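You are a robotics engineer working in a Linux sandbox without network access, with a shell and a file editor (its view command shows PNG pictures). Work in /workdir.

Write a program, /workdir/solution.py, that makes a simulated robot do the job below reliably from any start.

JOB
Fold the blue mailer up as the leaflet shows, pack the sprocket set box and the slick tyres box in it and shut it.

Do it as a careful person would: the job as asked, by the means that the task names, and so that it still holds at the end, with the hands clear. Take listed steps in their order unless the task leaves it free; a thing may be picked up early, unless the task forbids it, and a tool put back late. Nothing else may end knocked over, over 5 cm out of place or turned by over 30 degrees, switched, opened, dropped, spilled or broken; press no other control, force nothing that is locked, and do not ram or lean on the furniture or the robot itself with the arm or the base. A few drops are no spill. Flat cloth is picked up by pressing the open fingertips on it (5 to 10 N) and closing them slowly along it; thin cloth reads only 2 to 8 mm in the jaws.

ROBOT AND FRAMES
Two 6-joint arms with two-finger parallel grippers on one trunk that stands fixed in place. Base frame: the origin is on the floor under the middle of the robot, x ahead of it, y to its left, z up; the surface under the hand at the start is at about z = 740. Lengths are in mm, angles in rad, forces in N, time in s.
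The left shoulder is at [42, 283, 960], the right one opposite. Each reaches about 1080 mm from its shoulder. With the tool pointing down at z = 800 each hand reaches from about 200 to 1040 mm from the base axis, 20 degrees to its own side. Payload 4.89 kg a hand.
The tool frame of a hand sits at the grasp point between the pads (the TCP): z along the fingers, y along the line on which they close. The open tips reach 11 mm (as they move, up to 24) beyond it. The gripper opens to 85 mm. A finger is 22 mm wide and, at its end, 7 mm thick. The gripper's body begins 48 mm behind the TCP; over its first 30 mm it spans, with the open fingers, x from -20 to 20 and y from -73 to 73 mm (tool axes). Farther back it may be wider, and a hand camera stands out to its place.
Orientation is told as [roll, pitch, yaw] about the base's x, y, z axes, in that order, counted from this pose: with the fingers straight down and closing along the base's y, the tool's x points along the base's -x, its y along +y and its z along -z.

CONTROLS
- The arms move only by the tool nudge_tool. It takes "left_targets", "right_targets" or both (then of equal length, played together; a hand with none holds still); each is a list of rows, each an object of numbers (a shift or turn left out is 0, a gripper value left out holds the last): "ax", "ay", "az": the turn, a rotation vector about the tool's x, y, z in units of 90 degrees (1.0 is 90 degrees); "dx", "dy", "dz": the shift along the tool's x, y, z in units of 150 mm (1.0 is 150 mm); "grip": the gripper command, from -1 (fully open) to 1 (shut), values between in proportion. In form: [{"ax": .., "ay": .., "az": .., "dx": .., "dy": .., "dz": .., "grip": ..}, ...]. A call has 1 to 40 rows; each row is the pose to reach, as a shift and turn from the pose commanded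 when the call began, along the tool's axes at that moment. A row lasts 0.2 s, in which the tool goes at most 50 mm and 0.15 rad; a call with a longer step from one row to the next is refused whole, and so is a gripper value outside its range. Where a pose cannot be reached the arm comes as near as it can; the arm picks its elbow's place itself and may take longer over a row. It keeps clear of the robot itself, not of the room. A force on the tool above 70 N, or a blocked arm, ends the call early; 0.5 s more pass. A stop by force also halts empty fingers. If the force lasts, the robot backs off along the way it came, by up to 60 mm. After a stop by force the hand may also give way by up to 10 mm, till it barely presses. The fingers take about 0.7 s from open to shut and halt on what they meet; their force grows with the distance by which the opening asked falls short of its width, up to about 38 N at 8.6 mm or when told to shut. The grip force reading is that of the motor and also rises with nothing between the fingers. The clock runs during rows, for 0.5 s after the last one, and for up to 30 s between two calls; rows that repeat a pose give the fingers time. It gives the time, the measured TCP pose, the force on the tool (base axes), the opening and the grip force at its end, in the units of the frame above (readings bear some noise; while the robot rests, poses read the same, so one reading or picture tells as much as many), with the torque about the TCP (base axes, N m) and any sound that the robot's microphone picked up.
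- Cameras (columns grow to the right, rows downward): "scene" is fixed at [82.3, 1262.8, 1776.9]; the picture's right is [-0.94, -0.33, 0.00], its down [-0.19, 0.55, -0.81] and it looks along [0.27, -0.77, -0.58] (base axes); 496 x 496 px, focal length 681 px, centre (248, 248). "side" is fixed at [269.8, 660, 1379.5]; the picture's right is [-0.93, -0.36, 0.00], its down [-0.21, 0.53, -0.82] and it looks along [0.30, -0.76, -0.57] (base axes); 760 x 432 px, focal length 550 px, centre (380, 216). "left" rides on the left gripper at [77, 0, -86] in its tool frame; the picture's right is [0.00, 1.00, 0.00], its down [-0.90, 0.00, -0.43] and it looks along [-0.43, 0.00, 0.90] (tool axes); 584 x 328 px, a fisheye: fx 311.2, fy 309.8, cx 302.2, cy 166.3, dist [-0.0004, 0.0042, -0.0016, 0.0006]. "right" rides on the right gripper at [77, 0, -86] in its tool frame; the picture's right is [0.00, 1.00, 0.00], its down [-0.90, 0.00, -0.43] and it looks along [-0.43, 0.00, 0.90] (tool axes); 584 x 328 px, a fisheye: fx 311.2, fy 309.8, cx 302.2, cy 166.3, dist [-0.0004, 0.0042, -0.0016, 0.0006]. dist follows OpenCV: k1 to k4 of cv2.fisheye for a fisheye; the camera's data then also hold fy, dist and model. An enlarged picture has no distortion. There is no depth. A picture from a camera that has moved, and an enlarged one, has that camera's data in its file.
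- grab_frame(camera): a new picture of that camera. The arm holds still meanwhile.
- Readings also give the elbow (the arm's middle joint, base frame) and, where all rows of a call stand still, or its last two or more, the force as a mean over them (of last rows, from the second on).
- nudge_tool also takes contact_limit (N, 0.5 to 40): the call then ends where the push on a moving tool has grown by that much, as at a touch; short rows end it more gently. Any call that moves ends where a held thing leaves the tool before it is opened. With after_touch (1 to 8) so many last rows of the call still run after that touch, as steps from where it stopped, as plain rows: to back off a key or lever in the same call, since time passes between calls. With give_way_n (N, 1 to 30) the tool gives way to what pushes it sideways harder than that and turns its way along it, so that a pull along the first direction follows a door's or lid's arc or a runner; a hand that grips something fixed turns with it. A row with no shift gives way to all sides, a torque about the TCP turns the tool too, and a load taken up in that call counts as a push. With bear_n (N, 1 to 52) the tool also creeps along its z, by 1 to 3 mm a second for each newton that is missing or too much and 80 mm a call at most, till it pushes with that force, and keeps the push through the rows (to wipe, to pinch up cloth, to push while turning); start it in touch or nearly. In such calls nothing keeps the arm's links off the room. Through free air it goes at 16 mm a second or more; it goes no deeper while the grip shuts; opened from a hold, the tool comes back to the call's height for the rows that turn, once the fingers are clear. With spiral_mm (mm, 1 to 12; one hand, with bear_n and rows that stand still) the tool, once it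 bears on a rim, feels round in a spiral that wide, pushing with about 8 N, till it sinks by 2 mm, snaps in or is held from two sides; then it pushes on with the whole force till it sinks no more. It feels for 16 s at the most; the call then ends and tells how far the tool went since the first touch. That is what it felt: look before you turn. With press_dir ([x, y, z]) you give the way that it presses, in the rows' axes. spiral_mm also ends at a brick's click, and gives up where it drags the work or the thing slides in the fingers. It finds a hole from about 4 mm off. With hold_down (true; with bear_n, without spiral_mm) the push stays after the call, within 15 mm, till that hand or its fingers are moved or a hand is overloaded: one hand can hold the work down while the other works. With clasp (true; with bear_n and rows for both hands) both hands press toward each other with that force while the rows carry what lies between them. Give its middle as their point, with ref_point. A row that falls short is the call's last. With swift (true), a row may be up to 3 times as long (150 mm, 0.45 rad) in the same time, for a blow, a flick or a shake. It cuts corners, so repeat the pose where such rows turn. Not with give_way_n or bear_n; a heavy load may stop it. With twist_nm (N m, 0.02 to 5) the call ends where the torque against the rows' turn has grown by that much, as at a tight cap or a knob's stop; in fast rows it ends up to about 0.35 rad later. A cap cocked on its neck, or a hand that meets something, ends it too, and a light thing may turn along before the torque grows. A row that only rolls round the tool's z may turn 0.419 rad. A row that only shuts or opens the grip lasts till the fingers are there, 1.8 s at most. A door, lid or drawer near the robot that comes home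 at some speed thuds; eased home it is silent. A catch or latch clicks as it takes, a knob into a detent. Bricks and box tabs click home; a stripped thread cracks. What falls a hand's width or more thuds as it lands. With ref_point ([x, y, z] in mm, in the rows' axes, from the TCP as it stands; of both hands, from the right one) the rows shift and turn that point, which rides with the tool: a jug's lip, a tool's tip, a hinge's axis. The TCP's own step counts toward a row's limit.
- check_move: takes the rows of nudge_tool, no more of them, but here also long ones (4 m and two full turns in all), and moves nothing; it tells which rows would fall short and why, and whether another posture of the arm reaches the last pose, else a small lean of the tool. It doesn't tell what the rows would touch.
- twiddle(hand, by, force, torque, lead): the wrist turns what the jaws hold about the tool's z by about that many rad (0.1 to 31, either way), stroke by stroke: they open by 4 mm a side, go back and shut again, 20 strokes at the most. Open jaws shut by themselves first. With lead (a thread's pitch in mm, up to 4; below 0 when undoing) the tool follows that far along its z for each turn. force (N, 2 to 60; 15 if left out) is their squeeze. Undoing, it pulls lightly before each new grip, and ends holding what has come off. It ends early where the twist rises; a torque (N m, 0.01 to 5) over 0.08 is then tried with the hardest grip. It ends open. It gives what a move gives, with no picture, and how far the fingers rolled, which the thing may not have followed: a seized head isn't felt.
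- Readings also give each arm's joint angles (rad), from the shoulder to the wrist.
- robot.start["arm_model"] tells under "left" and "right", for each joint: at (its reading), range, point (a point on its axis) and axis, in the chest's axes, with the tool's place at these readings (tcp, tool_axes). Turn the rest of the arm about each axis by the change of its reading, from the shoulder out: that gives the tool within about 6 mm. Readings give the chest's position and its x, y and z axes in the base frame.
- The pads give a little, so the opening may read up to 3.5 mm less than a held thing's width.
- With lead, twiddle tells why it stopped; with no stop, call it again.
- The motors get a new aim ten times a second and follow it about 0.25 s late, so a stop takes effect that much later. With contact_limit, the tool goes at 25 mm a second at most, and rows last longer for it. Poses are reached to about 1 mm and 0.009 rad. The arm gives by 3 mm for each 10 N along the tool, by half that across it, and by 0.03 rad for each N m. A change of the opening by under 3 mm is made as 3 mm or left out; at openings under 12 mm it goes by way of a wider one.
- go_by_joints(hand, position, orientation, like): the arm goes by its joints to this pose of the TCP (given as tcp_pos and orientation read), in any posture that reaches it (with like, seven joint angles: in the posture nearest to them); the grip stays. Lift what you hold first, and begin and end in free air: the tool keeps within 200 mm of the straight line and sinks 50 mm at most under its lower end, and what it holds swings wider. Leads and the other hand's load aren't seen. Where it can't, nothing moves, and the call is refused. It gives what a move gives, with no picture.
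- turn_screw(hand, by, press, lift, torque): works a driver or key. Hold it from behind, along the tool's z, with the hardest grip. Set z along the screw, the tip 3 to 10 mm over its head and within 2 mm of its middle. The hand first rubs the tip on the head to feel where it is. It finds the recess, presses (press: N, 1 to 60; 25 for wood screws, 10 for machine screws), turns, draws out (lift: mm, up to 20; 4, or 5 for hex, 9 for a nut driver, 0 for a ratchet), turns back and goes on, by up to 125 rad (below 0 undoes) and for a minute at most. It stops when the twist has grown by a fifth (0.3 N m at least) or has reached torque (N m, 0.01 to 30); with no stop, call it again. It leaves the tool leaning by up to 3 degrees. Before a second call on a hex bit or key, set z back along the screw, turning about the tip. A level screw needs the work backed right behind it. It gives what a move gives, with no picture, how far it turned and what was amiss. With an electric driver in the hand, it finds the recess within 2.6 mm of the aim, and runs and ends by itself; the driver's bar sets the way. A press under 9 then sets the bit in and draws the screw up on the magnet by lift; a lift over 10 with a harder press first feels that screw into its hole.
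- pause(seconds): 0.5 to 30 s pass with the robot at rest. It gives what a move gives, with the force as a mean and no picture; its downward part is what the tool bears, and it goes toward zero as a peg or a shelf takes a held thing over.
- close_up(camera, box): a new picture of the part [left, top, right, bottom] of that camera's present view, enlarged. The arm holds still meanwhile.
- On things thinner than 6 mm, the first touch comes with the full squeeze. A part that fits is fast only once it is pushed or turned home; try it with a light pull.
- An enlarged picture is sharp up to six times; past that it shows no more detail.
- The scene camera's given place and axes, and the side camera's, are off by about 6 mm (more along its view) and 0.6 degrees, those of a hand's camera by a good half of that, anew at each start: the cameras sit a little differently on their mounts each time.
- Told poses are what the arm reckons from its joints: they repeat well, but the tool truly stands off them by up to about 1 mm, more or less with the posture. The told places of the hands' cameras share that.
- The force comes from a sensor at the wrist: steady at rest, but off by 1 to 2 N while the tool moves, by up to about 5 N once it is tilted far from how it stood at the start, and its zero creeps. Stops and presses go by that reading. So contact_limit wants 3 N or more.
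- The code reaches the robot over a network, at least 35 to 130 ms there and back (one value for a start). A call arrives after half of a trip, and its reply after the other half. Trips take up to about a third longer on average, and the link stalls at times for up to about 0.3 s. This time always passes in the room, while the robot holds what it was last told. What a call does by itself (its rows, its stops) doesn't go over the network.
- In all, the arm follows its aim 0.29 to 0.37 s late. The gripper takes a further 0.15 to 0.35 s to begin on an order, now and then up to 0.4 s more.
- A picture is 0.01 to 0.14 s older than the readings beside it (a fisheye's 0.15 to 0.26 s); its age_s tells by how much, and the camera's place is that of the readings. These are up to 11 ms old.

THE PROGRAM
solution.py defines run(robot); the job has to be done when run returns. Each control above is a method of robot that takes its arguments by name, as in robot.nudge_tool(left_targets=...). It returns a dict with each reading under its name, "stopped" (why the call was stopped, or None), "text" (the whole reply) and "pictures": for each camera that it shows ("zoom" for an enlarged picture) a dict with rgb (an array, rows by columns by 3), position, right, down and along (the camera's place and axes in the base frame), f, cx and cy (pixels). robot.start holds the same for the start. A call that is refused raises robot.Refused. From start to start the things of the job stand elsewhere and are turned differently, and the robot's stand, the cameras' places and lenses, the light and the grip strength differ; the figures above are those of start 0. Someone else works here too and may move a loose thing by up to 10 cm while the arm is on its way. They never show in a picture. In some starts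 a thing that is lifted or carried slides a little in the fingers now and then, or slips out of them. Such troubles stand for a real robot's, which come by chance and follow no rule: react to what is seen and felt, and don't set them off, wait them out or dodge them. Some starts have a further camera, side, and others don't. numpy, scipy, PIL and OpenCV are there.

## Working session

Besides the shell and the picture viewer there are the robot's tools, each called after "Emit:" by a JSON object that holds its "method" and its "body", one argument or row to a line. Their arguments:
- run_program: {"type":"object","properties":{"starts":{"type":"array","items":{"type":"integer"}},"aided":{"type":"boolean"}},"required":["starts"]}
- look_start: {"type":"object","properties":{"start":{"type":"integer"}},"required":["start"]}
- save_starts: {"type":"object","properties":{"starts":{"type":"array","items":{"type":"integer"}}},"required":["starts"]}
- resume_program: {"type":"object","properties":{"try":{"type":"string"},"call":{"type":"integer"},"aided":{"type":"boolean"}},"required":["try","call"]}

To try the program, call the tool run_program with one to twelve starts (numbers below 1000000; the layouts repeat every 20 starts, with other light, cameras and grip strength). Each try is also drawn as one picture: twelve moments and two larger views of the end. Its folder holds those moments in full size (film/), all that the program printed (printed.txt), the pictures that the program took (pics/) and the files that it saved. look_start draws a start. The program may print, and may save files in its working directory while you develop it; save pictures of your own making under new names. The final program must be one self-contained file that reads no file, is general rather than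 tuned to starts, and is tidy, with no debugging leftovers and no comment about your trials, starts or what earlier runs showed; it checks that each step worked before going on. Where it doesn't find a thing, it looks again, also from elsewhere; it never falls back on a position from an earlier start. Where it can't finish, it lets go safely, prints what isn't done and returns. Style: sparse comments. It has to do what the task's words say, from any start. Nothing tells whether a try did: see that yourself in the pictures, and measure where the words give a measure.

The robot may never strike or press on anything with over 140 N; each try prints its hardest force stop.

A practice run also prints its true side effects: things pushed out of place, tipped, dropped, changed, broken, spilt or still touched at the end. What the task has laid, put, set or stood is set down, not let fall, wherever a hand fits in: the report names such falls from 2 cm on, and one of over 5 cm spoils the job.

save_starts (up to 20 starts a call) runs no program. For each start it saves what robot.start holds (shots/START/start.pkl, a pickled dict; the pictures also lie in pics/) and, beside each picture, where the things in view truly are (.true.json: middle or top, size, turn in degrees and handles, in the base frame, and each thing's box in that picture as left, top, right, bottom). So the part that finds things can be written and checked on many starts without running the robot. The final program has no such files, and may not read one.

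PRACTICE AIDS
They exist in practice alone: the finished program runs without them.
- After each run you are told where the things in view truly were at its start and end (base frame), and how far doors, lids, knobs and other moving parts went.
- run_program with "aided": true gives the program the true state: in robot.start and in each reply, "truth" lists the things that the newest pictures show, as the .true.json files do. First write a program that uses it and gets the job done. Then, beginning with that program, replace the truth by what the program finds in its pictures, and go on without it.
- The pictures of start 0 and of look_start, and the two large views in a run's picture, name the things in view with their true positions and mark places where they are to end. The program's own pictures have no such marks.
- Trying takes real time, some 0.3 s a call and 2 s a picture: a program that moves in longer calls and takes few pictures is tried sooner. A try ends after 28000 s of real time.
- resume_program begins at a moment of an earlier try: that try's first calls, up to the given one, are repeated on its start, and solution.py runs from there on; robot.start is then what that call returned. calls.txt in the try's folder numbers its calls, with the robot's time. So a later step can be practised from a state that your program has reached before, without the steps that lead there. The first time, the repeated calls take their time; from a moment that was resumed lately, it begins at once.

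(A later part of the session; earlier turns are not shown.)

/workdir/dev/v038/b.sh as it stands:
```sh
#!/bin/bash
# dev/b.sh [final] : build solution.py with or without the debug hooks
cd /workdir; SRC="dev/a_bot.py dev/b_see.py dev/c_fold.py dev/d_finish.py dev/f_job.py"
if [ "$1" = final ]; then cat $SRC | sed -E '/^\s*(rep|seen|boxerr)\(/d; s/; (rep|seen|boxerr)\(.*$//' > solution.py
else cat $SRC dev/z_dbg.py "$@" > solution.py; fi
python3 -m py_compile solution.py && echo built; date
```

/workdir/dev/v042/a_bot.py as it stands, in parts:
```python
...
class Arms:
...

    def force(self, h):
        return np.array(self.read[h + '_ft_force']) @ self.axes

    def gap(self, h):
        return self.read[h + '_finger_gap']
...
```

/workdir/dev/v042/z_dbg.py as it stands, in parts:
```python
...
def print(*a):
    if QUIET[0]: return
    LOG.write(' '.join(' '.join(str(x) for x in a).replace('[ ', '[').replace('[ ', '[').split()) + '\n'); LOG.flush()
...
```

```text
truly, parts that move: blue mailer tuck flap turns from 90 (shut) to 0 (open) degrees: -0 at the start, -0 to 122.1 on the way, 88.2 at the end; blue mailer left inner wall turns from 90 (shut) to 0 (open) degrees: -0 at the start, -0 to 110.1 on the way, 85.3 at the end; blue mailer left wall top turns from 90 (shut) to 0 (open) degrees: -0 at the start, -1.3 to 97.7 on the way, 94 at the end; blue mailer right lid wing turns from 90 (shut) to 0 (open) degrees: 0 at the start, -0.1 to 159.4 on the way, 92.4 at the end; blue mailer left outer wall turns from 90 (shut) to 0 (open) degrees: -0 at the start, -0 to 90.5 on the way, 89.6 at the end; blue mailer left front ear turns from 90 (shut) to 0 (open) degrees: -0 at the start, -37.8 to 159.7 on the way, 89.9 at the end; blue mailer lid turns from 90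 (shut) to 0 (open) degrees: -0 at the start, -4.6 to 91.5 on the way, 91.4 at the end; blue mailer left back ear turns from 90 (shut) to 0 (open) degrees: 0 at the start, -19.3 to 162 on the way, 90 at the end
The mailer is folded, packed and shut.

start 623: the program ran to its end; ended at 552 s after 249 calls; force stops 0; side effects: none; picture: runs/043_start623/film.png
truly, at the start (base frame, mm): blue mailer middle [460.0, 57.0, 741.0], turned -100.0 degrees; sprocket set box middle [528.0, 359.0, 749.0], turned 138.0 degrees; blue mailer inside top [464.0, 56.0, 743.0], turned -100.0 degrees; slick tyres box middle [587.0, -302.0, 749.0], turned -169.0 degrees; blue mailer right inner wall middle [429.0, -124.0, 741.0], turned to -0.0 degrees (shut 90.0, open 0.0); blue mailer right back ear middle [523.0, -58.0, 741.0], turned to 0.0 degrees (shut 90.0, open 0.0); blue mailer right wall top middle [435.0, -91.0, 741.0], turned to -0.0 degrees (shut 90.0, open 0.0); blue mailer right lid wing middle [606.0, -64.0, 741.0], turned to 0.0 degrees (shut 90.0, open 0.0); blue mailer right outer wall middle [441.0, -57.0, 741.0], turned to -0.0 degrees (shut 90.0, open 0.0); blue mailer left inner wall middle [491.0, 238.0, 741.0], turned to -0.0 degrees (shut 90.0, open 0.0); blue mailer left wall top middle [485.0, 205.0, 741.0], turned to -0.0 degrees (shut 90.0, open 0.0); blue mailer left back ear middle [558.0, 144.0, 741.0], turned to 0.0 degrees (shut 90.0, open 0.0); blue mailer left outer wall middle [479.0, 170.0, 741.0], turned to -0.0 degrees (shut 90.0, open 0.0); blue mailer back wall middle [542.0, 43.0, 741.0], turned to -0.0 degrees (shut 90.0, open 0.0); blue mailer right front ear middle [362.0, -31.0, 741.0], turned to -0.0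 degrees (shut 90.0, open 0.0); blue mailer left lid wing middle [638.0, 123.0, 741.0], turned to 0.0 degrees (shut 90.0, open 0.0)
truly, at the end (base frame, mm): blue mailer middle [451.0, 0.0, 741.0], turned -90.0 degrees; sprocket set box middle [462.0, -35.0, 752.0], turned -179.0 degrees; blue mailer inside top [455.0, 0.0, 743.0], turned -90.0 degrees; slick tyres box middle [458.0, 35.0, 752.0], turned -179.0 degrees; blue mailer right wall top middle [452.0, -80.0, 804.0], turned to 93.5 degrees (shut 90.0, open 0.0); blue mailer left wall top middle [451.0, 80.0, 804.0], turned to 94.0 degrees (shut 90.0, open 0.0); blue mailer right back ear middle [480.0, -80.0, 771.0], turned to 89.5 degrees (shut 90.0, open 0.0); blue mailer right outer wall middle [452.0, -83.0, 773.0], turned to 89.6 degrees (shut 90.0, open 0.0); blue mailer left back ear middle [479.0, 80.0, 771.0], turned to 90.0 degrees (shut 90.0, open 0.0); blue mailer left outer wall middle [451.0, 84.0, 773.0], turned to 89.6 degrees (shut 90.0, open 0.0); blue mailer right lid wing middle [453.0, -70.0, 779.0], turned to 93.7 degrees (shut 90.0, open 0.0); blue mailer left lid wing middle [452.0, 71.0, 779.0], turned to 92.9 degrees (shut 90.0, open 0.0); blue mailer right inner wall middle [452.0, -76.0, 773.0], turned to 85.8 degrees (shut 90.0, open 0.0); blue mailer left inner wall middle [451.0, 76.0, 773.0], turned to 85.4 degrees (shut 90.0, open 0.0); blue mailer right front ear middle [422.0, -80.0, 772.0], turned to 89.4 degrees (shut 90.0, open 0.0); blue mailer left front ear middle [422.0, 80.0, 772.0], turned to 89.8 degrees (shut 90.0, open 0.0)
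truly, parts that move: blue mailer right inner wall turns from 90 (shut) to 0 (open) degrees: -0 at the start, -0 to 109.7 on the way, 85.8 at the end; blue mailer right back ear turns from 90 (shut) to 0 (open) degrees: 0 at the start, -19.4 to 153.1 on the way, 89.5 at the end; blue mailer right wall top turns from 90 (shut) to 0 (open) degrees: -0 at the start, -0 to 99.3 on the way, 93.5 at the end; blue mailer right lid wing turns from 90 (shut) to 0 (open) degrees: 0 at the start, -0.3 to 161.4 on the way, 93.7 at the end; blue mailer right outer wall turns from 90 (shut) to 0 (open) degrees: -0 at the start, -0 to 90.4 on the way, 89.6 at the end; blue mailer left inner wall turns from 90 (shut) to 0 (open) degrees: -0 at the start, -0 to 109.4 on the way, 85.4 at the end; blue mailer left wall top turns from 90 (shut) to 0 (open) degrees: -0 at the start, -1.3 to 97.9 on the way, 94 at the end; blue mailer left back ear turns from 90 (shut) to 0 (open) degrees: 0 at the start, -19.4 to 160.8 on the way, 90 at the end
The mailer is folded, packed and shut.
```

View /workdir/runs/043_start475/film.png

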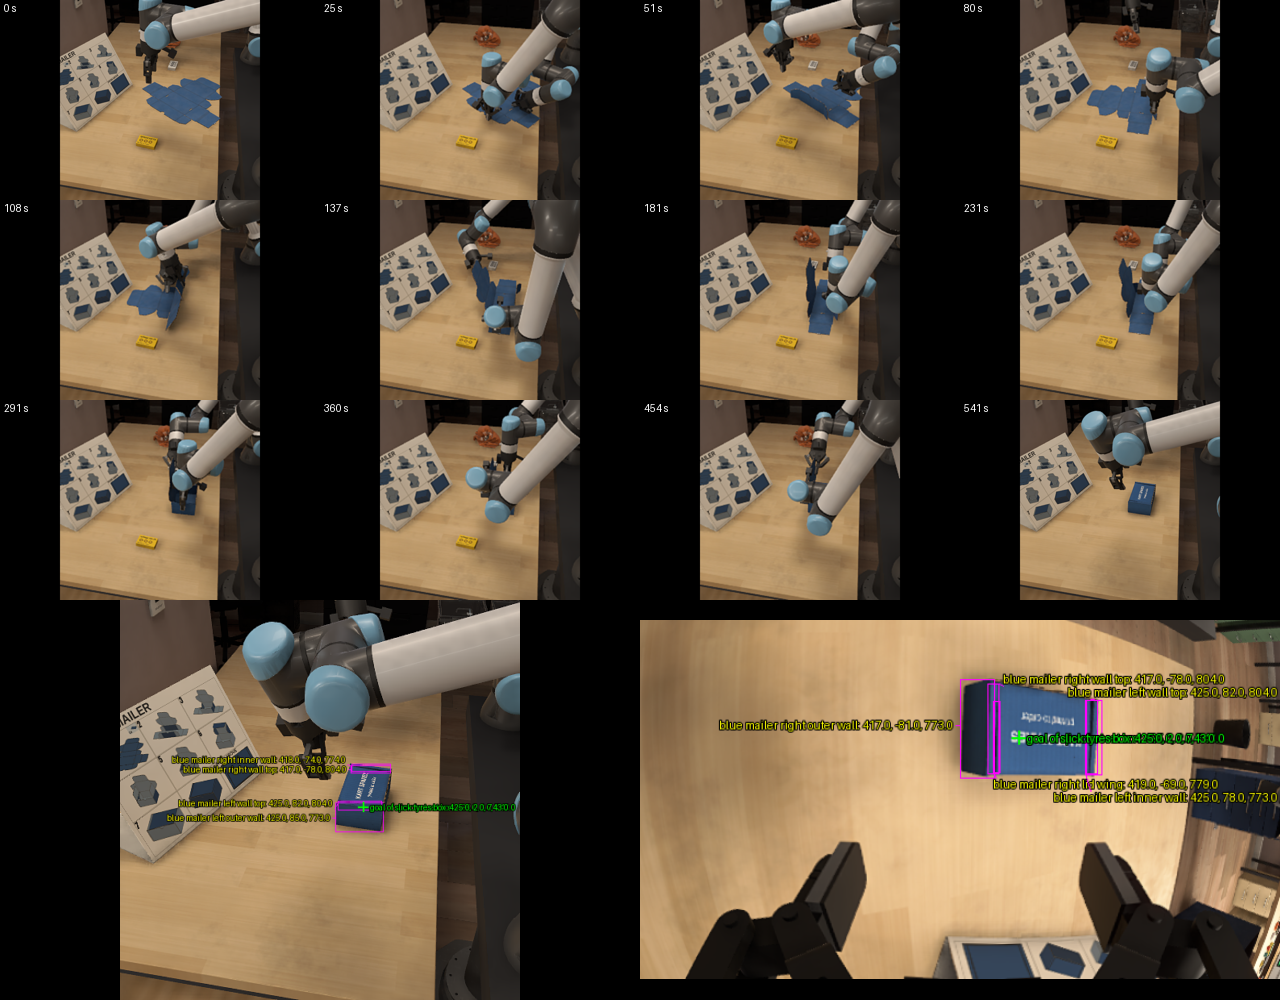

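```bash
cd /workdir; ls runs/043_start433 runs/043_start433/film; for d in runs/043_*; do echo "$d $(wc -l < $d/calls.txt) held:$(grep -c -i 'held thing' $d/calls.txt) thud:$(grep -c -i thud $d/calls.txt) click:$(grep -c -i click $d/calls.txt) | $(cat $d/printed.txt | tr '\n' ' ')"; done; head -5 runs/043_start433/calls.txt | cut -c1-300
```

```text
runs/043_start433:
calls.txt
film
film.png
pics
printed.txt
solution.py

runs/043_start433/film:
00_0s.png
01_28s.png
02_52s.png
03_79s.png
04_106s.png
05_135s.png
06_181s.png
07_231s.png
08_291s.png
09_362s.png
10_452s.png
11_548s.png
runs/043_start412 250 held:0 thud:0 click:0 | The mailer is folded, packed and shut. 
runs/043_start433 258 held:0 thud:0 click:0 | The mailer is folded, packed and shut. 
runs/043_start454 254 held:0 thud:0 click:0 | The mailer is folded, packed and shut. 
runs/043_start475 250 held:0 thud:0 click:0 | The mailer is folded, packed and shut. 
runs/043_start496 260 held:0 thud:0 click:0 | The mailer is folded, packed and shut. 
runs/043_start517 250 held:0 thud:0 click:0 | The mailer is folded, packed and shut. 
runs/043_start538 250 held:0 thud:0 click:0 | The mailer is folded, packed and shut. 
runs/043_start559 250 held:0 thud:0 click:0 | The mailer is folded, packed and shut. 
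runs/043_start565 259 held:0 thud:0 click:0 | The mailer is folded, packed and shut. 
runs/043_start581 247 held:0 thud:0 click:0 | The mailer is folded, packed and shut. 
runs/043_start602 250 held:0 thud:0 click:0 | The mailer is folded, packed and shut. 
runs/043_start623 249 held:0 thud:0 click:0 | The mailer is folded, packed and shut. 
1 1.9 s nudge_tool
2 2.0 s grab_frame
3 2.1 s grab_frame
4 3.8 s nudge_tool
5 3.9 s grab_frame
```

```bash
cd /workdir && cat > dev/segs.py <<'E'
import sys,glob
# calls between the overhead looks (pairs of grab_frame), per run
for d in sorted(glob.glob(f'runs/{sys.argv[1]}_*')):
    L=[l.split() for l in open(d+'/calls.txt')]
    out=[];n=0;i=0
    while i<len(L):
        if L[i][3]=='grab_frame':
            k=0
            while i<len(L) and L[i][3]=='grab_frame': k+=1;i+=1
            out.append(f'{n}'+('|' if k>1 else ','));n=0
        else: n+=1;i+=1
    print(d[-8:],''.join(out))
E
python3 dev/segs.py 043; python3 dev/segs.py 039
```

```text
start412 1|1|1|2|15|1,8|1,29|1,15|1,15|1,23|1,23|2,4,6|2,4,6|1,15|1,11|1,13|
start433 1|1|1|2|15|1,8|1,29|1,15|1,15|1,23|1,23|1|1|2,4,6|2,1,4,6|1,15|1,11|1,13|
start454 1|1|1|2|15|1,8|1,29|1,15|1,15|1,24|1,24|2,1,4,6|2,4,6|1,15|1,11|1,13|
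start475 1|1|1|2|15|1,8|1,29|1,15|1,15|1,23|1,23|2,4,6|2,4,6|1,15|1,11|1,13|
start496 1|1|1|2|15|1,8|1,29|1,15|1,15|1,23|1,23|1|1|2,1,1,4,6|2,4,6|1,15|1,11|1,13|
start517 1|1|1|2|15|1,8|1,29|1,15|1,15|1,23|1,23|2,4,6|2,4,6|1,15|1,11|1,13|
start538 1|1|1|2|15|1,8|1,29|1,15|1,15|1,23|1,23|2,4,6|2,4,6|1,15|1,11|1,13|
start559 1|1|1|2|15|1,8|1,29|1,15|1,15|1,23|1,23|2,4,6|2,4,6|1,15|1,11|1,13|
start565 1|1|1|2|15|1,8|1,29|1,15|1,15|1,32|1,23|2,4,6|2,4,6|1,15|1,11|1,13|
start581 1|1|2|15|1,8|1,29|1,15|1,15|1,23|1,23|2,4,6|2,4,6|1,15|1,11|1,13|
start602 1|1|1|2|15|1,8|1,29|1,15|1,15|1,23|1,23|2,4,6|2,4,6|1,15|1,11|1,13|
start623 1|1|1|2|15|1,8|1,29|1,15|1,15|1,23|1,23|2,4,6|2,4,6|1,15|1,11|1,12|
start100 1|1|1|2|15|1,8|1,30|1,15|1,15|1,23|1,23|2,4,5|2,4,5|1,15|1,11|1,12|
start121 1|1|2|15|1,8|1,30|1,15|1,15|1,23|1,23|2,4,5|2,1,1,4,5|1,15|1,11|1,12|
start142 1|1|1|2|15|1,8|1,30|1,15|1,15|1,23|1,24|2,4,5|2,4,5|1,15|1,11|1,12|
start163 1|1|1|2|15|1,8|1,30|1,15|1,15|1,23|1,23|2,1,4,5|2,4,5|1,15|1,11|1,12|
start184 1|1|2|15|1,8|1,30|1,15|1,15|1,23|1,23|1|1|2,4,5|2,4,5|1,15|1,11|1,12|
start205 1|1|1|2|15|1,8|1,30|1,15|1,15|1,30|1,19|1,17|1,19|
start226 1|1|1|2|15|1,8|1,30|1,15|1,15|1,23|1,23|2,4,5|2,4,5|1,15|1,11|1,12|
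start247 1|1|1|2|15|1,8|1,30|1,15|1,15|1,32|1,23|2,4,5|2,4,5|1,15|1,11|1,12|
start268 1|1|1|2|15|1,8|1,30|1,15|1,15|1,23|1,23|2,4,5|2,4,5|1,15|1,11|1,12|
start289 1|1|1|2|15|1,8|1,30|1,15|1,15|1,23|1,23|2,4,5|2,5|2,1,4,5|1,15|1,11|1,12|
start310 1|1|1|2|15|1,8|1,30|1,15|1,15|1,23|1,23|2,4,5|2,4,5|1,15|1,4|1,11|1,12|
start331 1|1|1|2|15|1,8|1,30|1,15|1,15|1,23|1,23|2,4,5|2,4,5|1,15|1,11|1,12|
```

```bash
cd /workdir && ls runs/043_start496/pics | grep png | tr '\n' ' '; cat dev/sheet.py
```

```text
000_left.png 000_right.png 000_scene.png 000_side.png 002_left.png 003_right.png 005_left.png 006_right.png 009_left.png 010_right.png 014_left.png 015_right.png 037_left.png 038_right.png 041_left.png 053_left.png 054_right.png 056_left.png 096_left.png 097_right.png 100_left.png 120_left.png 121_right.png 123_right.png 142_left.png 143_right.png 146_right.png 173_left.png 174_right.png 176_left.png 203_left.png 204_right.png 206_left.png 207_right.png 210_left.png 211_right.png 214_left.png 216_left.png 218_left.png 223_right.png 231_left.png 232_right.png 235_right.png 240_left.png 248_left.png 249_right.png 251_right.png 269_left.png 270_right.png 272_left.png 285_left.png 286_right.png 288_left.png 303_left.png 304_right.png import sys,glob,cv2,numpy as np,os
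d=sorted(glob.glob('/workdir/runs/*'))[-1] if len(sys.argv)<2 or sys.argv[1]=='-' else glob.glob('/workdir/runs/'+sys.argv[1]+'*')[0]
f=[x for x in sorted(glob.glob(d+'/pics/*.png')) if not os.path.basename(x).startswith('000_')]
if len(sys.argv)>2: f=eval('f['+sys.argv[2]+']')
S=int(sys.argv[3]) if len(sys.argv)>3 else 480
C=max(1,min(len(f),1920//S))
ims=[]
for x in f:
    im=cv2.imread(x); k=S/max(im.shape[:2]); im=cv2.resize(im,None,fx=k,fy=k,interpolation=cv2.INTER_AREA)
    im=(255*(im/255.)**0.75).astype(np.uint8)
    o=np.zeros((S,S,3),np.uint8); o[:im.shape[0],:im.shape[1]]=im[:S,:S]; cv2.putText(o,os.path.basename(x)[:-4],(4,16),0,.55,(0,255,255),2); ims.append(o)
while len(ims)%C: ims.append(ims[0]*0)
cv2.imwrite('/workdir/tmp/sheet.png',np.vstack([np.hstack(ims[i:i+C]) for i in range(0,len(ims),C)])); print(d,len(f))
```

```bash
cd /workdir && cat > dev/pics.py <<'E'
import sys,cv2,numpy as np,glob
d=glob.glob('/workdir/runs/'+sys.argv[1]+'*')[0]
ims=[]
for n in sys.argv[2:]:
    f=glob.glob(f'{d}/pics/{int(n):03d}_*.png')[0]
    im=cv2.imread(f); cv2.putText(im,f.split('/')[-1],(4,16),0,.55,(0,255,255),2); ims.append(cv2.resize(im,(584,328)))
while len(ims)%3: ims.append(ims[0]*0)
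cv2.imwrite('/workdir/tmp/sheet.png',np.vstack([np.hstack(ims[i:i+3]) for i in range(0,len(ims),3)]))
E
python3 dev/pics.py 043_start496 14 174 173 203 206 210 214 216 218
```

```text
(no output)
```

View /workdir/tmp/sheet.png

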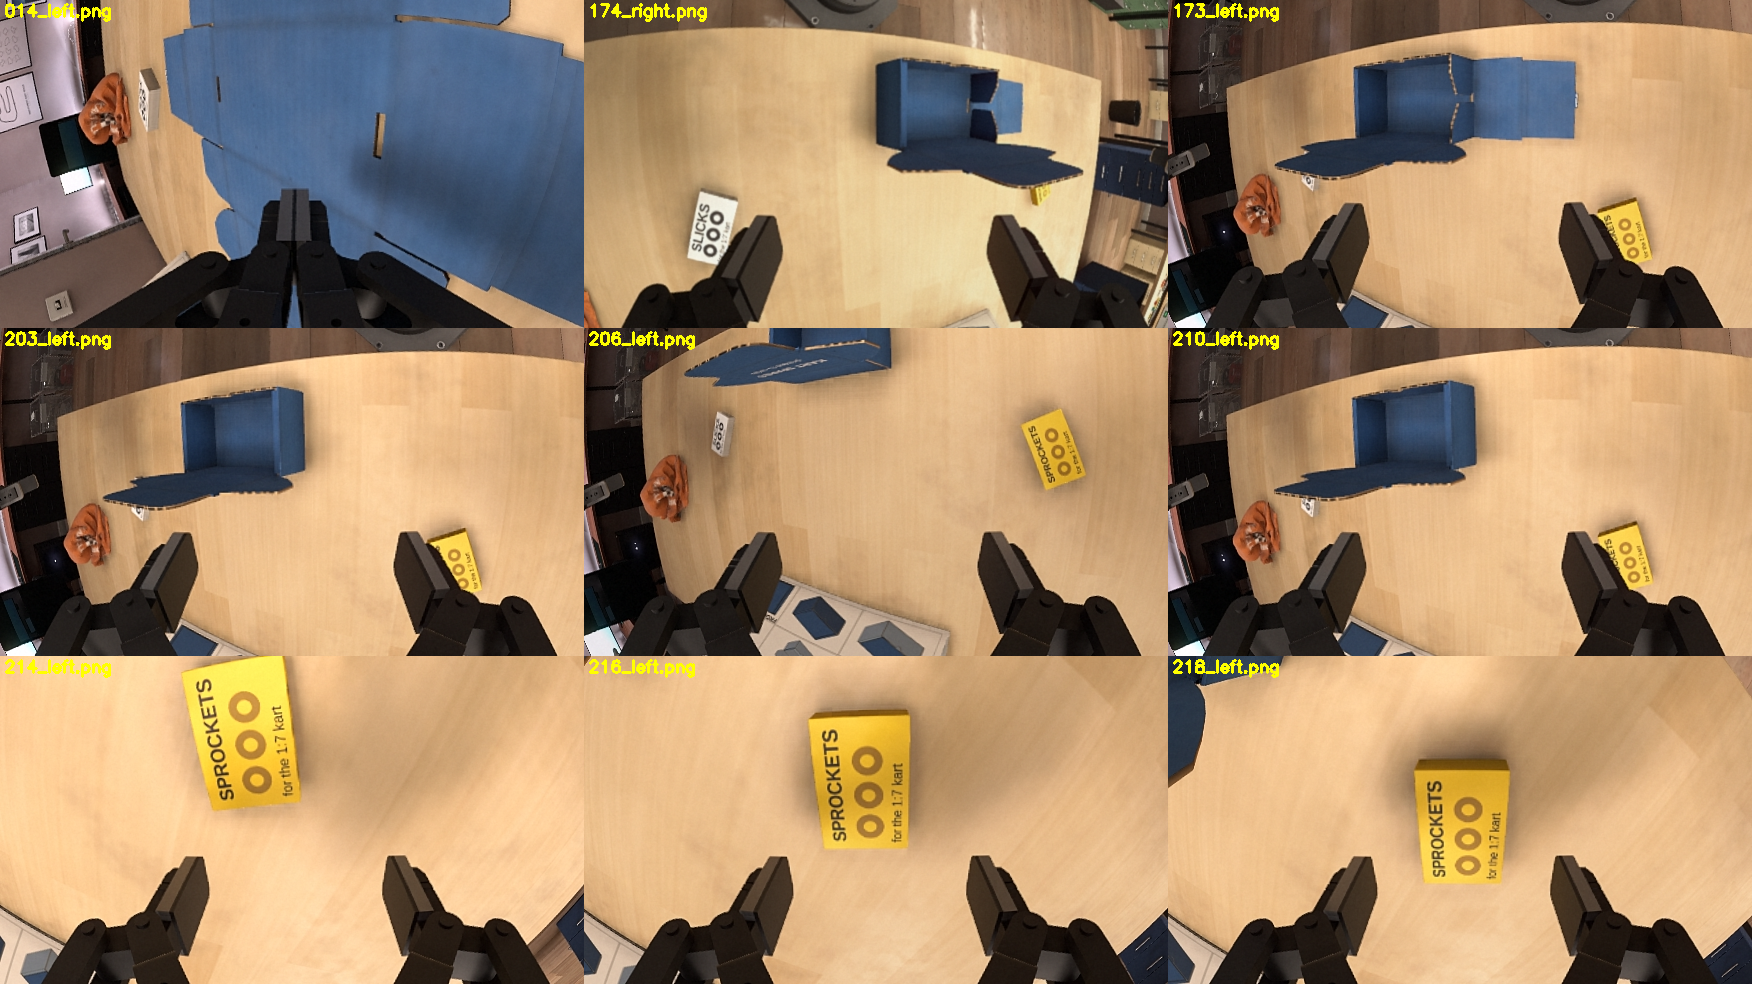

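```bash
cd /workdir && python3 - <<'E'
p='dev/a_bot.py'; s=open(p).read()
a="""    def force(self, h):
        return np.array(self.read[h + '_ft_force']) @ self.axes

"""
assert a in s; open(p,'w').write(s.replace(a,''))
E
grep -n "\.force(" dev/*.py | grep -v "^dev/v0" | head; dev/b.sh final; diff solution.py dev/final_043.py; cp solution.py dev/final_044.py
```

```text
dev/lib0.py:83:        for h in hs: t+=f" {h[0].upper()}{s.loc(h)[0]} e{s.loc(h)[0]-s.loc(h,True)[0]} F{s.force(h)}"
dev/z_dbg.py:20:    for h in hs: t += f" {h[0].upper()}{a.at(h)} F{a.force(h).round().astype(int)}" + (f" g{a.gap(h):.1f}" if a.gap(h) > 1 else '')
built
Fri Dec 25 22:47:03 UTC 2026
88a89,91
>     def force(self, h):
>         return np.array(self.read[h + '_ft_force']) @ self.axes
> 
```

```bash
cd /workdir && sed -i 's/a\.force(h)\.round()/(np.array(a.read[h + "_ft_force"]) @ a.axes).round()/' dev/z_dbg.py && python3 -m py_compile dev/z_dbg.py && cmp solution.py dev/final_044.py && echo same
```

```text
same
```

Emit:
{"method": "run_program", "body": {
  "starts": [7000,7124,7246,7367,7488,7509,7630,7751,7872,7993,8014,8135]
}}

```text
start 7000: the program ran to its end; ended at 538 s after 250 calls; force stops 0; side effects: none; picture: runs/044_start7000/film.png
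truly, at the start (base frame, mm): blue mailer middle [454.0, -42.0, 741.0], turned -62.0 degrees; sprocket set box middle [603.0, 250.0, 749.0], turned -1.0 degrees; blue mailer inside top [457.0, -40.0, 743.0], turned -62.0 degrees; slick tyres box middle [504.0, -317.0, 749.0], turned -33.0 degrees; blue mailer left lid wing middle [554.0, 120.0, 741.0], turned to 0.0 degrees (shut 90.0, open 0.0); blue mailer left back ear middle [477.0, 87.0, 741.0], turned to 0.0 degrees (shut 90.0, open 0.0); blue mailer left inner wall middle [367.0, 120.0, 741.0], turned to -0.0 degrees (shut 90.0, open 0.0); orange club t-shirt middle [665.0, -584.0, 773.0], its own corners (two of the hem, then the upper outer ends) [[599.0, -587.0, 741.0], [656.0, -589.0, 741.0], [693.0, -683.0, 741.0], [608.0, -506.0, 746.0]], the middle of its top edge [747.0, -590.0, 742.0], 20% lying open; blue mailer left wall top middle [383.0, 90.0, 741.0], turned to -0.0 degrees (shut 90.0, open 0.0); blue mailer left outer wall middle [399.0, 60.0, 741.0], turned to -0.0 degrees (shut 90.0, open 0.0); blue mailer lid middle [599.0, 36.0, 741.0], turned to -0.0 degrees (shut 90.0, open 0.0); blue mailer tuck flap middle [667.0, 73.0, 741.0], turned to -0.0 degrees (shut 90.0, open 0.0); blue mailer back wall middle [527.0, -2.0, 741.0], turned to -0.0 degrees (shut 90.0, open 0.0); blue mailer right inner wall middle [541.0, -204.0, 741.0], turned to -0.0 degrees (shut 90.0, open 0.0); blue mailer left front ear middle [333.0, 10.0, 741.0], turned to -0.0 degrees (shut 90.0, open 0.0); blue mailer right wall top middle [525.0, -174.0, 741.0], turned to -0.0 degrees (shut 90.0, open 0.0)
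truly, at the end (base frame, mm): blue mailer middle [426.0, -14.0, 741.0], turned -94.0 degrees; sprocket set box middle [433.0, -52.0, 752.0], turned -1.0 degrees; blue mailer inside top [430.0, -15.0, 743.0], turned -94.0 degrees; slick tyres box middle [434.0, 18.0, 752.0], turned -2.0 degrees; blue mailer left wall top middle [431.0, 66.0, 804.0], turned to 93.6 degrees (shut 90.0, open 0.0); blue mailer right wall top middle [421.0, -94.0, 804.0], turned to 94.0 degrees (shut 90.0, open 0.0); blue mailer right back ear middle [449.0, -96.0, 771.0], turned to 89.6 degrees (shut 90.0, open 0.0); blue mailer left outer wall middle [432.0, 69.0, 773.0], turned to 89.6 degrees (shut 90.0, open 0.0); blue mailer left lid wing middle [432.0, 57.0, 779.0], turned to 91.9 degrees (shut 90.0, open 0.0); blue mailer left back ear middle [460.0, 64.0, 771.0], turned to 89.5 degrees (shut 90.0, open 0.0); blue mailer right outer wall middle [420.0, -98.0, 773.0], turned to 89.6 degrees (shut 90.0, open 0.0); blue mailer right lid wing middle [423.0, -84.0, 779.0], turned to 95.3 degrees (shut 90.0, open 0.0); blue mailer left inner wall middle [431.0, 62.0, 773.0], turned to 85.7 degrees (shut 90.0, open 0.0); blue mailer right inner wall middle [421.0, -91.0, 773.0], turned to 85.4 degrees (shut 90.0, open 0.0); blue mailer left front ear middle [402.0, 68.0, 772.0], turned to 89.4 degrees (shut 90.0, open 0.0); blue mailer right front ear middle [391.0, -92.0, 772.0], turned to 89.4 degrees (shut 90.0, open 0.0)
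truly, parts that move: blue mailer left lid wing turns from 90 (shut) to 0 (open) degrees: 0 at the start, -0.2 to 161.6 on the way, 91.9 at the end; blue mailer left back ear turns from 90 (shut) to 0 (open) degrees: 0 at the start, -19.6 to 150 on the way, 89.5 at the end; blue mailer left inner wall turns from 90 (shut) to 0 (open) degrees: -0 at the start, -0 to 109.9 on the way, 85.7 at the end; blue mailer left wall top turns from 90 (shut) to 0 (open) degrees: -0 at the start, -0 to 98.2 on the way, 93.6 at the end; blue mailer left outer wall turns from 90 (shut) to 0 (open) degrees: -0 at the start, -0 to 90.4 on the way, 89.6 at the end; blue mailer lid turns from 90 (shut) to 0 (open) degrees: -0 at the start, -4.7 to 91.5 on the way, 91.4 at the end; blue mailer tuck flap turns from 90 (shut) to 0 (open) degrees: -0 at the start, -0 to 124.1 on the way, 88.2 at the end; blue mailer back wall turns from 90 (shut) to 0 (open) degrees: -0 at the start, -0 to 145.1 on the way, 89.4 at the end
The mailer is folded, packed and shut.

start 7124: the program ran to its end; ended at 535 s after 247 calls; force stops 0; side effects: none; picture: runs/044_start7124/film.png
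truly, at the start (base frame, mm): blue mailer middle [547.0, -3.0, 741.0], turned -89.0 degrees; sprocket set box middle [643.0, 288.0, 749.0], turned 131.0 degrees; blue mailer inside top [551.0, -3.0, 743.0], turned -89.0 degrees; slick tyres box middle [682.0, -243.0, 749.0], turned -27.0 degrees; blue mailer right inner wall middle [550.0, -187.0, 741.0], turned to -0.0 degrees (shut 90.0, open 0.0); blue mailer right back ear middle [630.0, -104.0, 741.0], turned to 0.0 degrees (shut 90.0, open 0.0); blue mailer right wall top middle [549.0, -153.0, 741.0], turned to -0.0 degrees (shut 90.0, open 0.0); blue mailer right outer wall middle [549.0, -118.0, 741.0], turned to -0.0 degrees (shut 90.0, open 0.0); blue mailer right lid wing middle [713.0, -95.0, 741.0], turned to 0.0 degrees (shut 90.0, open 0.0); blue mailer right front ear middle [467.0, -107.0, 741.0], turned to -0.0 degrees (shut 90.0, open 0.0); blue mailer back wall middle [630.0, -2.0, 741.0], turned to -0.0 degrees (shut 90.0, open 0.0); blue mailer lid middle [711.0, 0.0, 741.0], turned to -0.0 degrees (shut 90.0, open 0.0); blue mailer left inner wall middle [544.0, 181.0, 741.0], turned to -0.0 degrees (shut 90.0, open 0.0); blue mailer left wall top middle [545.0, 147.0, 741.0], turned to -0.0 degrees (shut 90.0, open 0.0); blue mailer left back ear middle [627.0, 101.0, 741.0], turned to 0.0 degrees (shut 90.0, open 0.0); blue mailer front wall middle [464.0, -4.0, 741.0], turned to 0.0 degrees (shut 90.0, open 0.0)
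truly, at the end (base frame, mm): blue mailer middle [523.0, 19.0, 741.0], turned -90.0 degrees; sprocket set box middle [534.0, -18.0, 752.0], turned 180.0 degrees; blue mailer inside top [527.0, 19.0, 743.0], turned -90.0 degrees; slick tyres box middle [531.0, 53.0, 752.0], turned 0.0 degrees; blue mailer left wall top middle [524.0, 99.0, 804.0], turned to 93.8 degrees (shut 90.0, open 0.0); blue mailer right wall top middle [523.0, -61.0, 804.0], turned to 94.0 degrees (shut 90.0, open 0.0); blue mailer left back ear middle [552.0, 99.0, 771.0], turned to 89.5 degrees (shut 90.0, open 0.0); blue mailer right back ear middle [551.0, -61.0, 771.0], turned to 89.5 degrees (shut 90.0, open 0.0); blue mailer left outer wall middle [524.0, 103.0, 773.0], turned to 89.6 degrees (shut 90.0, open 0.0); blue mailer right outer wall middle [523.0, -64.0, 773.0], turned to 89.6 degrees (shut 90.0, open 0.0); blue mailer left lid wing middle [525.0, 90.0, 779.0], turned to 93.1 degrees (shut 90.0, open 0.0); blue mailer right lid wing middle [524.0, -52.0, 779.0], turned to 91.2 degrees (shut 90.0, open 0.0); blue mailer left inner wall middle [524.0, 96.0, 773.0], turned to 85.6 degrees (shut 90.0, open 0.0); blue mailer right inner wall middle [523.0, -57.0, 773.0], turned to 85.3 degrees (shut 90.0, open 0.0); blue mailer left front ear middle [495.0, 99.0, 772.0], turned to 89.4 degrees (shut 90.0, open 0.0); blue mailer right front ear middle [493.0, -61.0, 772.0], turned to 89.6 degrees (shut 90.0, open 0.0)
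truly, parts that move: blue mailer right inner wall turns from 90 (shut) to 0 (open) degrees: -0 at the start, -0 to 108 on the way, 85.3 at the end; blue mailer right back ear turns from 90 (shut) to 0 (open) degrees: 0 at the start, -17.1 to 160.2 on the way, 89.5 at the end; blue mailer right wall top turns from 90 (shut) to 0 (open) degrees: -0 at the start, -1.4 to 97.5 on the way, 94 at the end; blue mailer right outer wall turns from 90 (shut) to 0 (open) degrees: -0 at the start, -0.1 to 90.5 on the way, 89.6 at the end; blue mailer right lid wing turns from 90 (shut) to 0 (open) degrees: 0 at the start, 0 to 158.9 on the way, 91.2 at the end; blue mailer right front ear turns from 90 (shut) to 0 (open) degrees: -0 at the start, -42.6 to 158.5 on the way, 89.6 at the end; blue mailer back wall turns from 90 (shut) to 0 (open) degrees: -0 at the start, -0.1 to 144.1 on the way, 89.4 at the end; blue mailer lid turns from 90 (shut) to 0 (open) degrees: -0 at the start, -4.9 to 91.5 on the way, 91.4 at the end
The mailer is folded, packed and shut.

start 7246: the program ran to its end; ended at 543 s after 250 calls; force stops 0; side effects: none; picture: runs/044_start7246/film.png
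truly, at the start (base frame, mm): blue mailer middle [582.0, -36.0, 741.0], turned -106.0 degrees; sprocket set box middle [617.0, 267.0, 749.0], turned 63.0 degrees; blue mailer inside top [585.0, -37.0, 743.0], turned -106.0 degrees; slick tyres box middle [609.0, -387.0, 749.0], turned 21.0 degrees; blue mailer right inner wall middle [531.0, -213.0, 741.0], turned to -0.0 degrees (shut 90.0, open 0.0); blue mailer right wall top middle [540.0, -180.0, 741.0], turned to -0.0 degrees (shut 90.0, open 0.0); blue mailer left inner wall middle [633.0, 140.0, 741.0], turned to -0.0 degrees (shut 90.0, open 0.0); blue mailer right outer wall middle [550.0, -147.0, 741.0], turned to -0.0 degrees (shut 90.0, open 0.0); blue mailer left wall top middle [623.0, 108.0, 741.0], turned to -0.0 degrees (shut 90.0, open 0.0); blue mailer right back ear middle [632.0, -157.0, 741.0], turned to 0.0 degrees (shut 90.0, open 0.0); blue mailer left outer wall middle [614.0, 74.0, 741.0], turned to -0.0 degrees (shut 90.0, open 0.0); blue mailer left front ear middle [532.0, 85.0, 741.0], turned to -0.0 degrees (shut 90.0, open 0.0); blue mailer right front ear middle [475.0, -112.0, 741.0], turned to -0.0 degrees (shut 90.0, open 0.0); blue mailer right lid wing middle [713.0, -173.0, 741.0], turned to 0.0 degrees (shut 90.0, open 0.0); blue mailer left back ear middle [688.0, 40.0, 741.0], turned to 0.0 degrees (shut 90.0, open 0.0); blue mailer back wall middle [662.0, -59.0, 741.0], turned to -0.0 degrees (shut 90.0, open 0.0)
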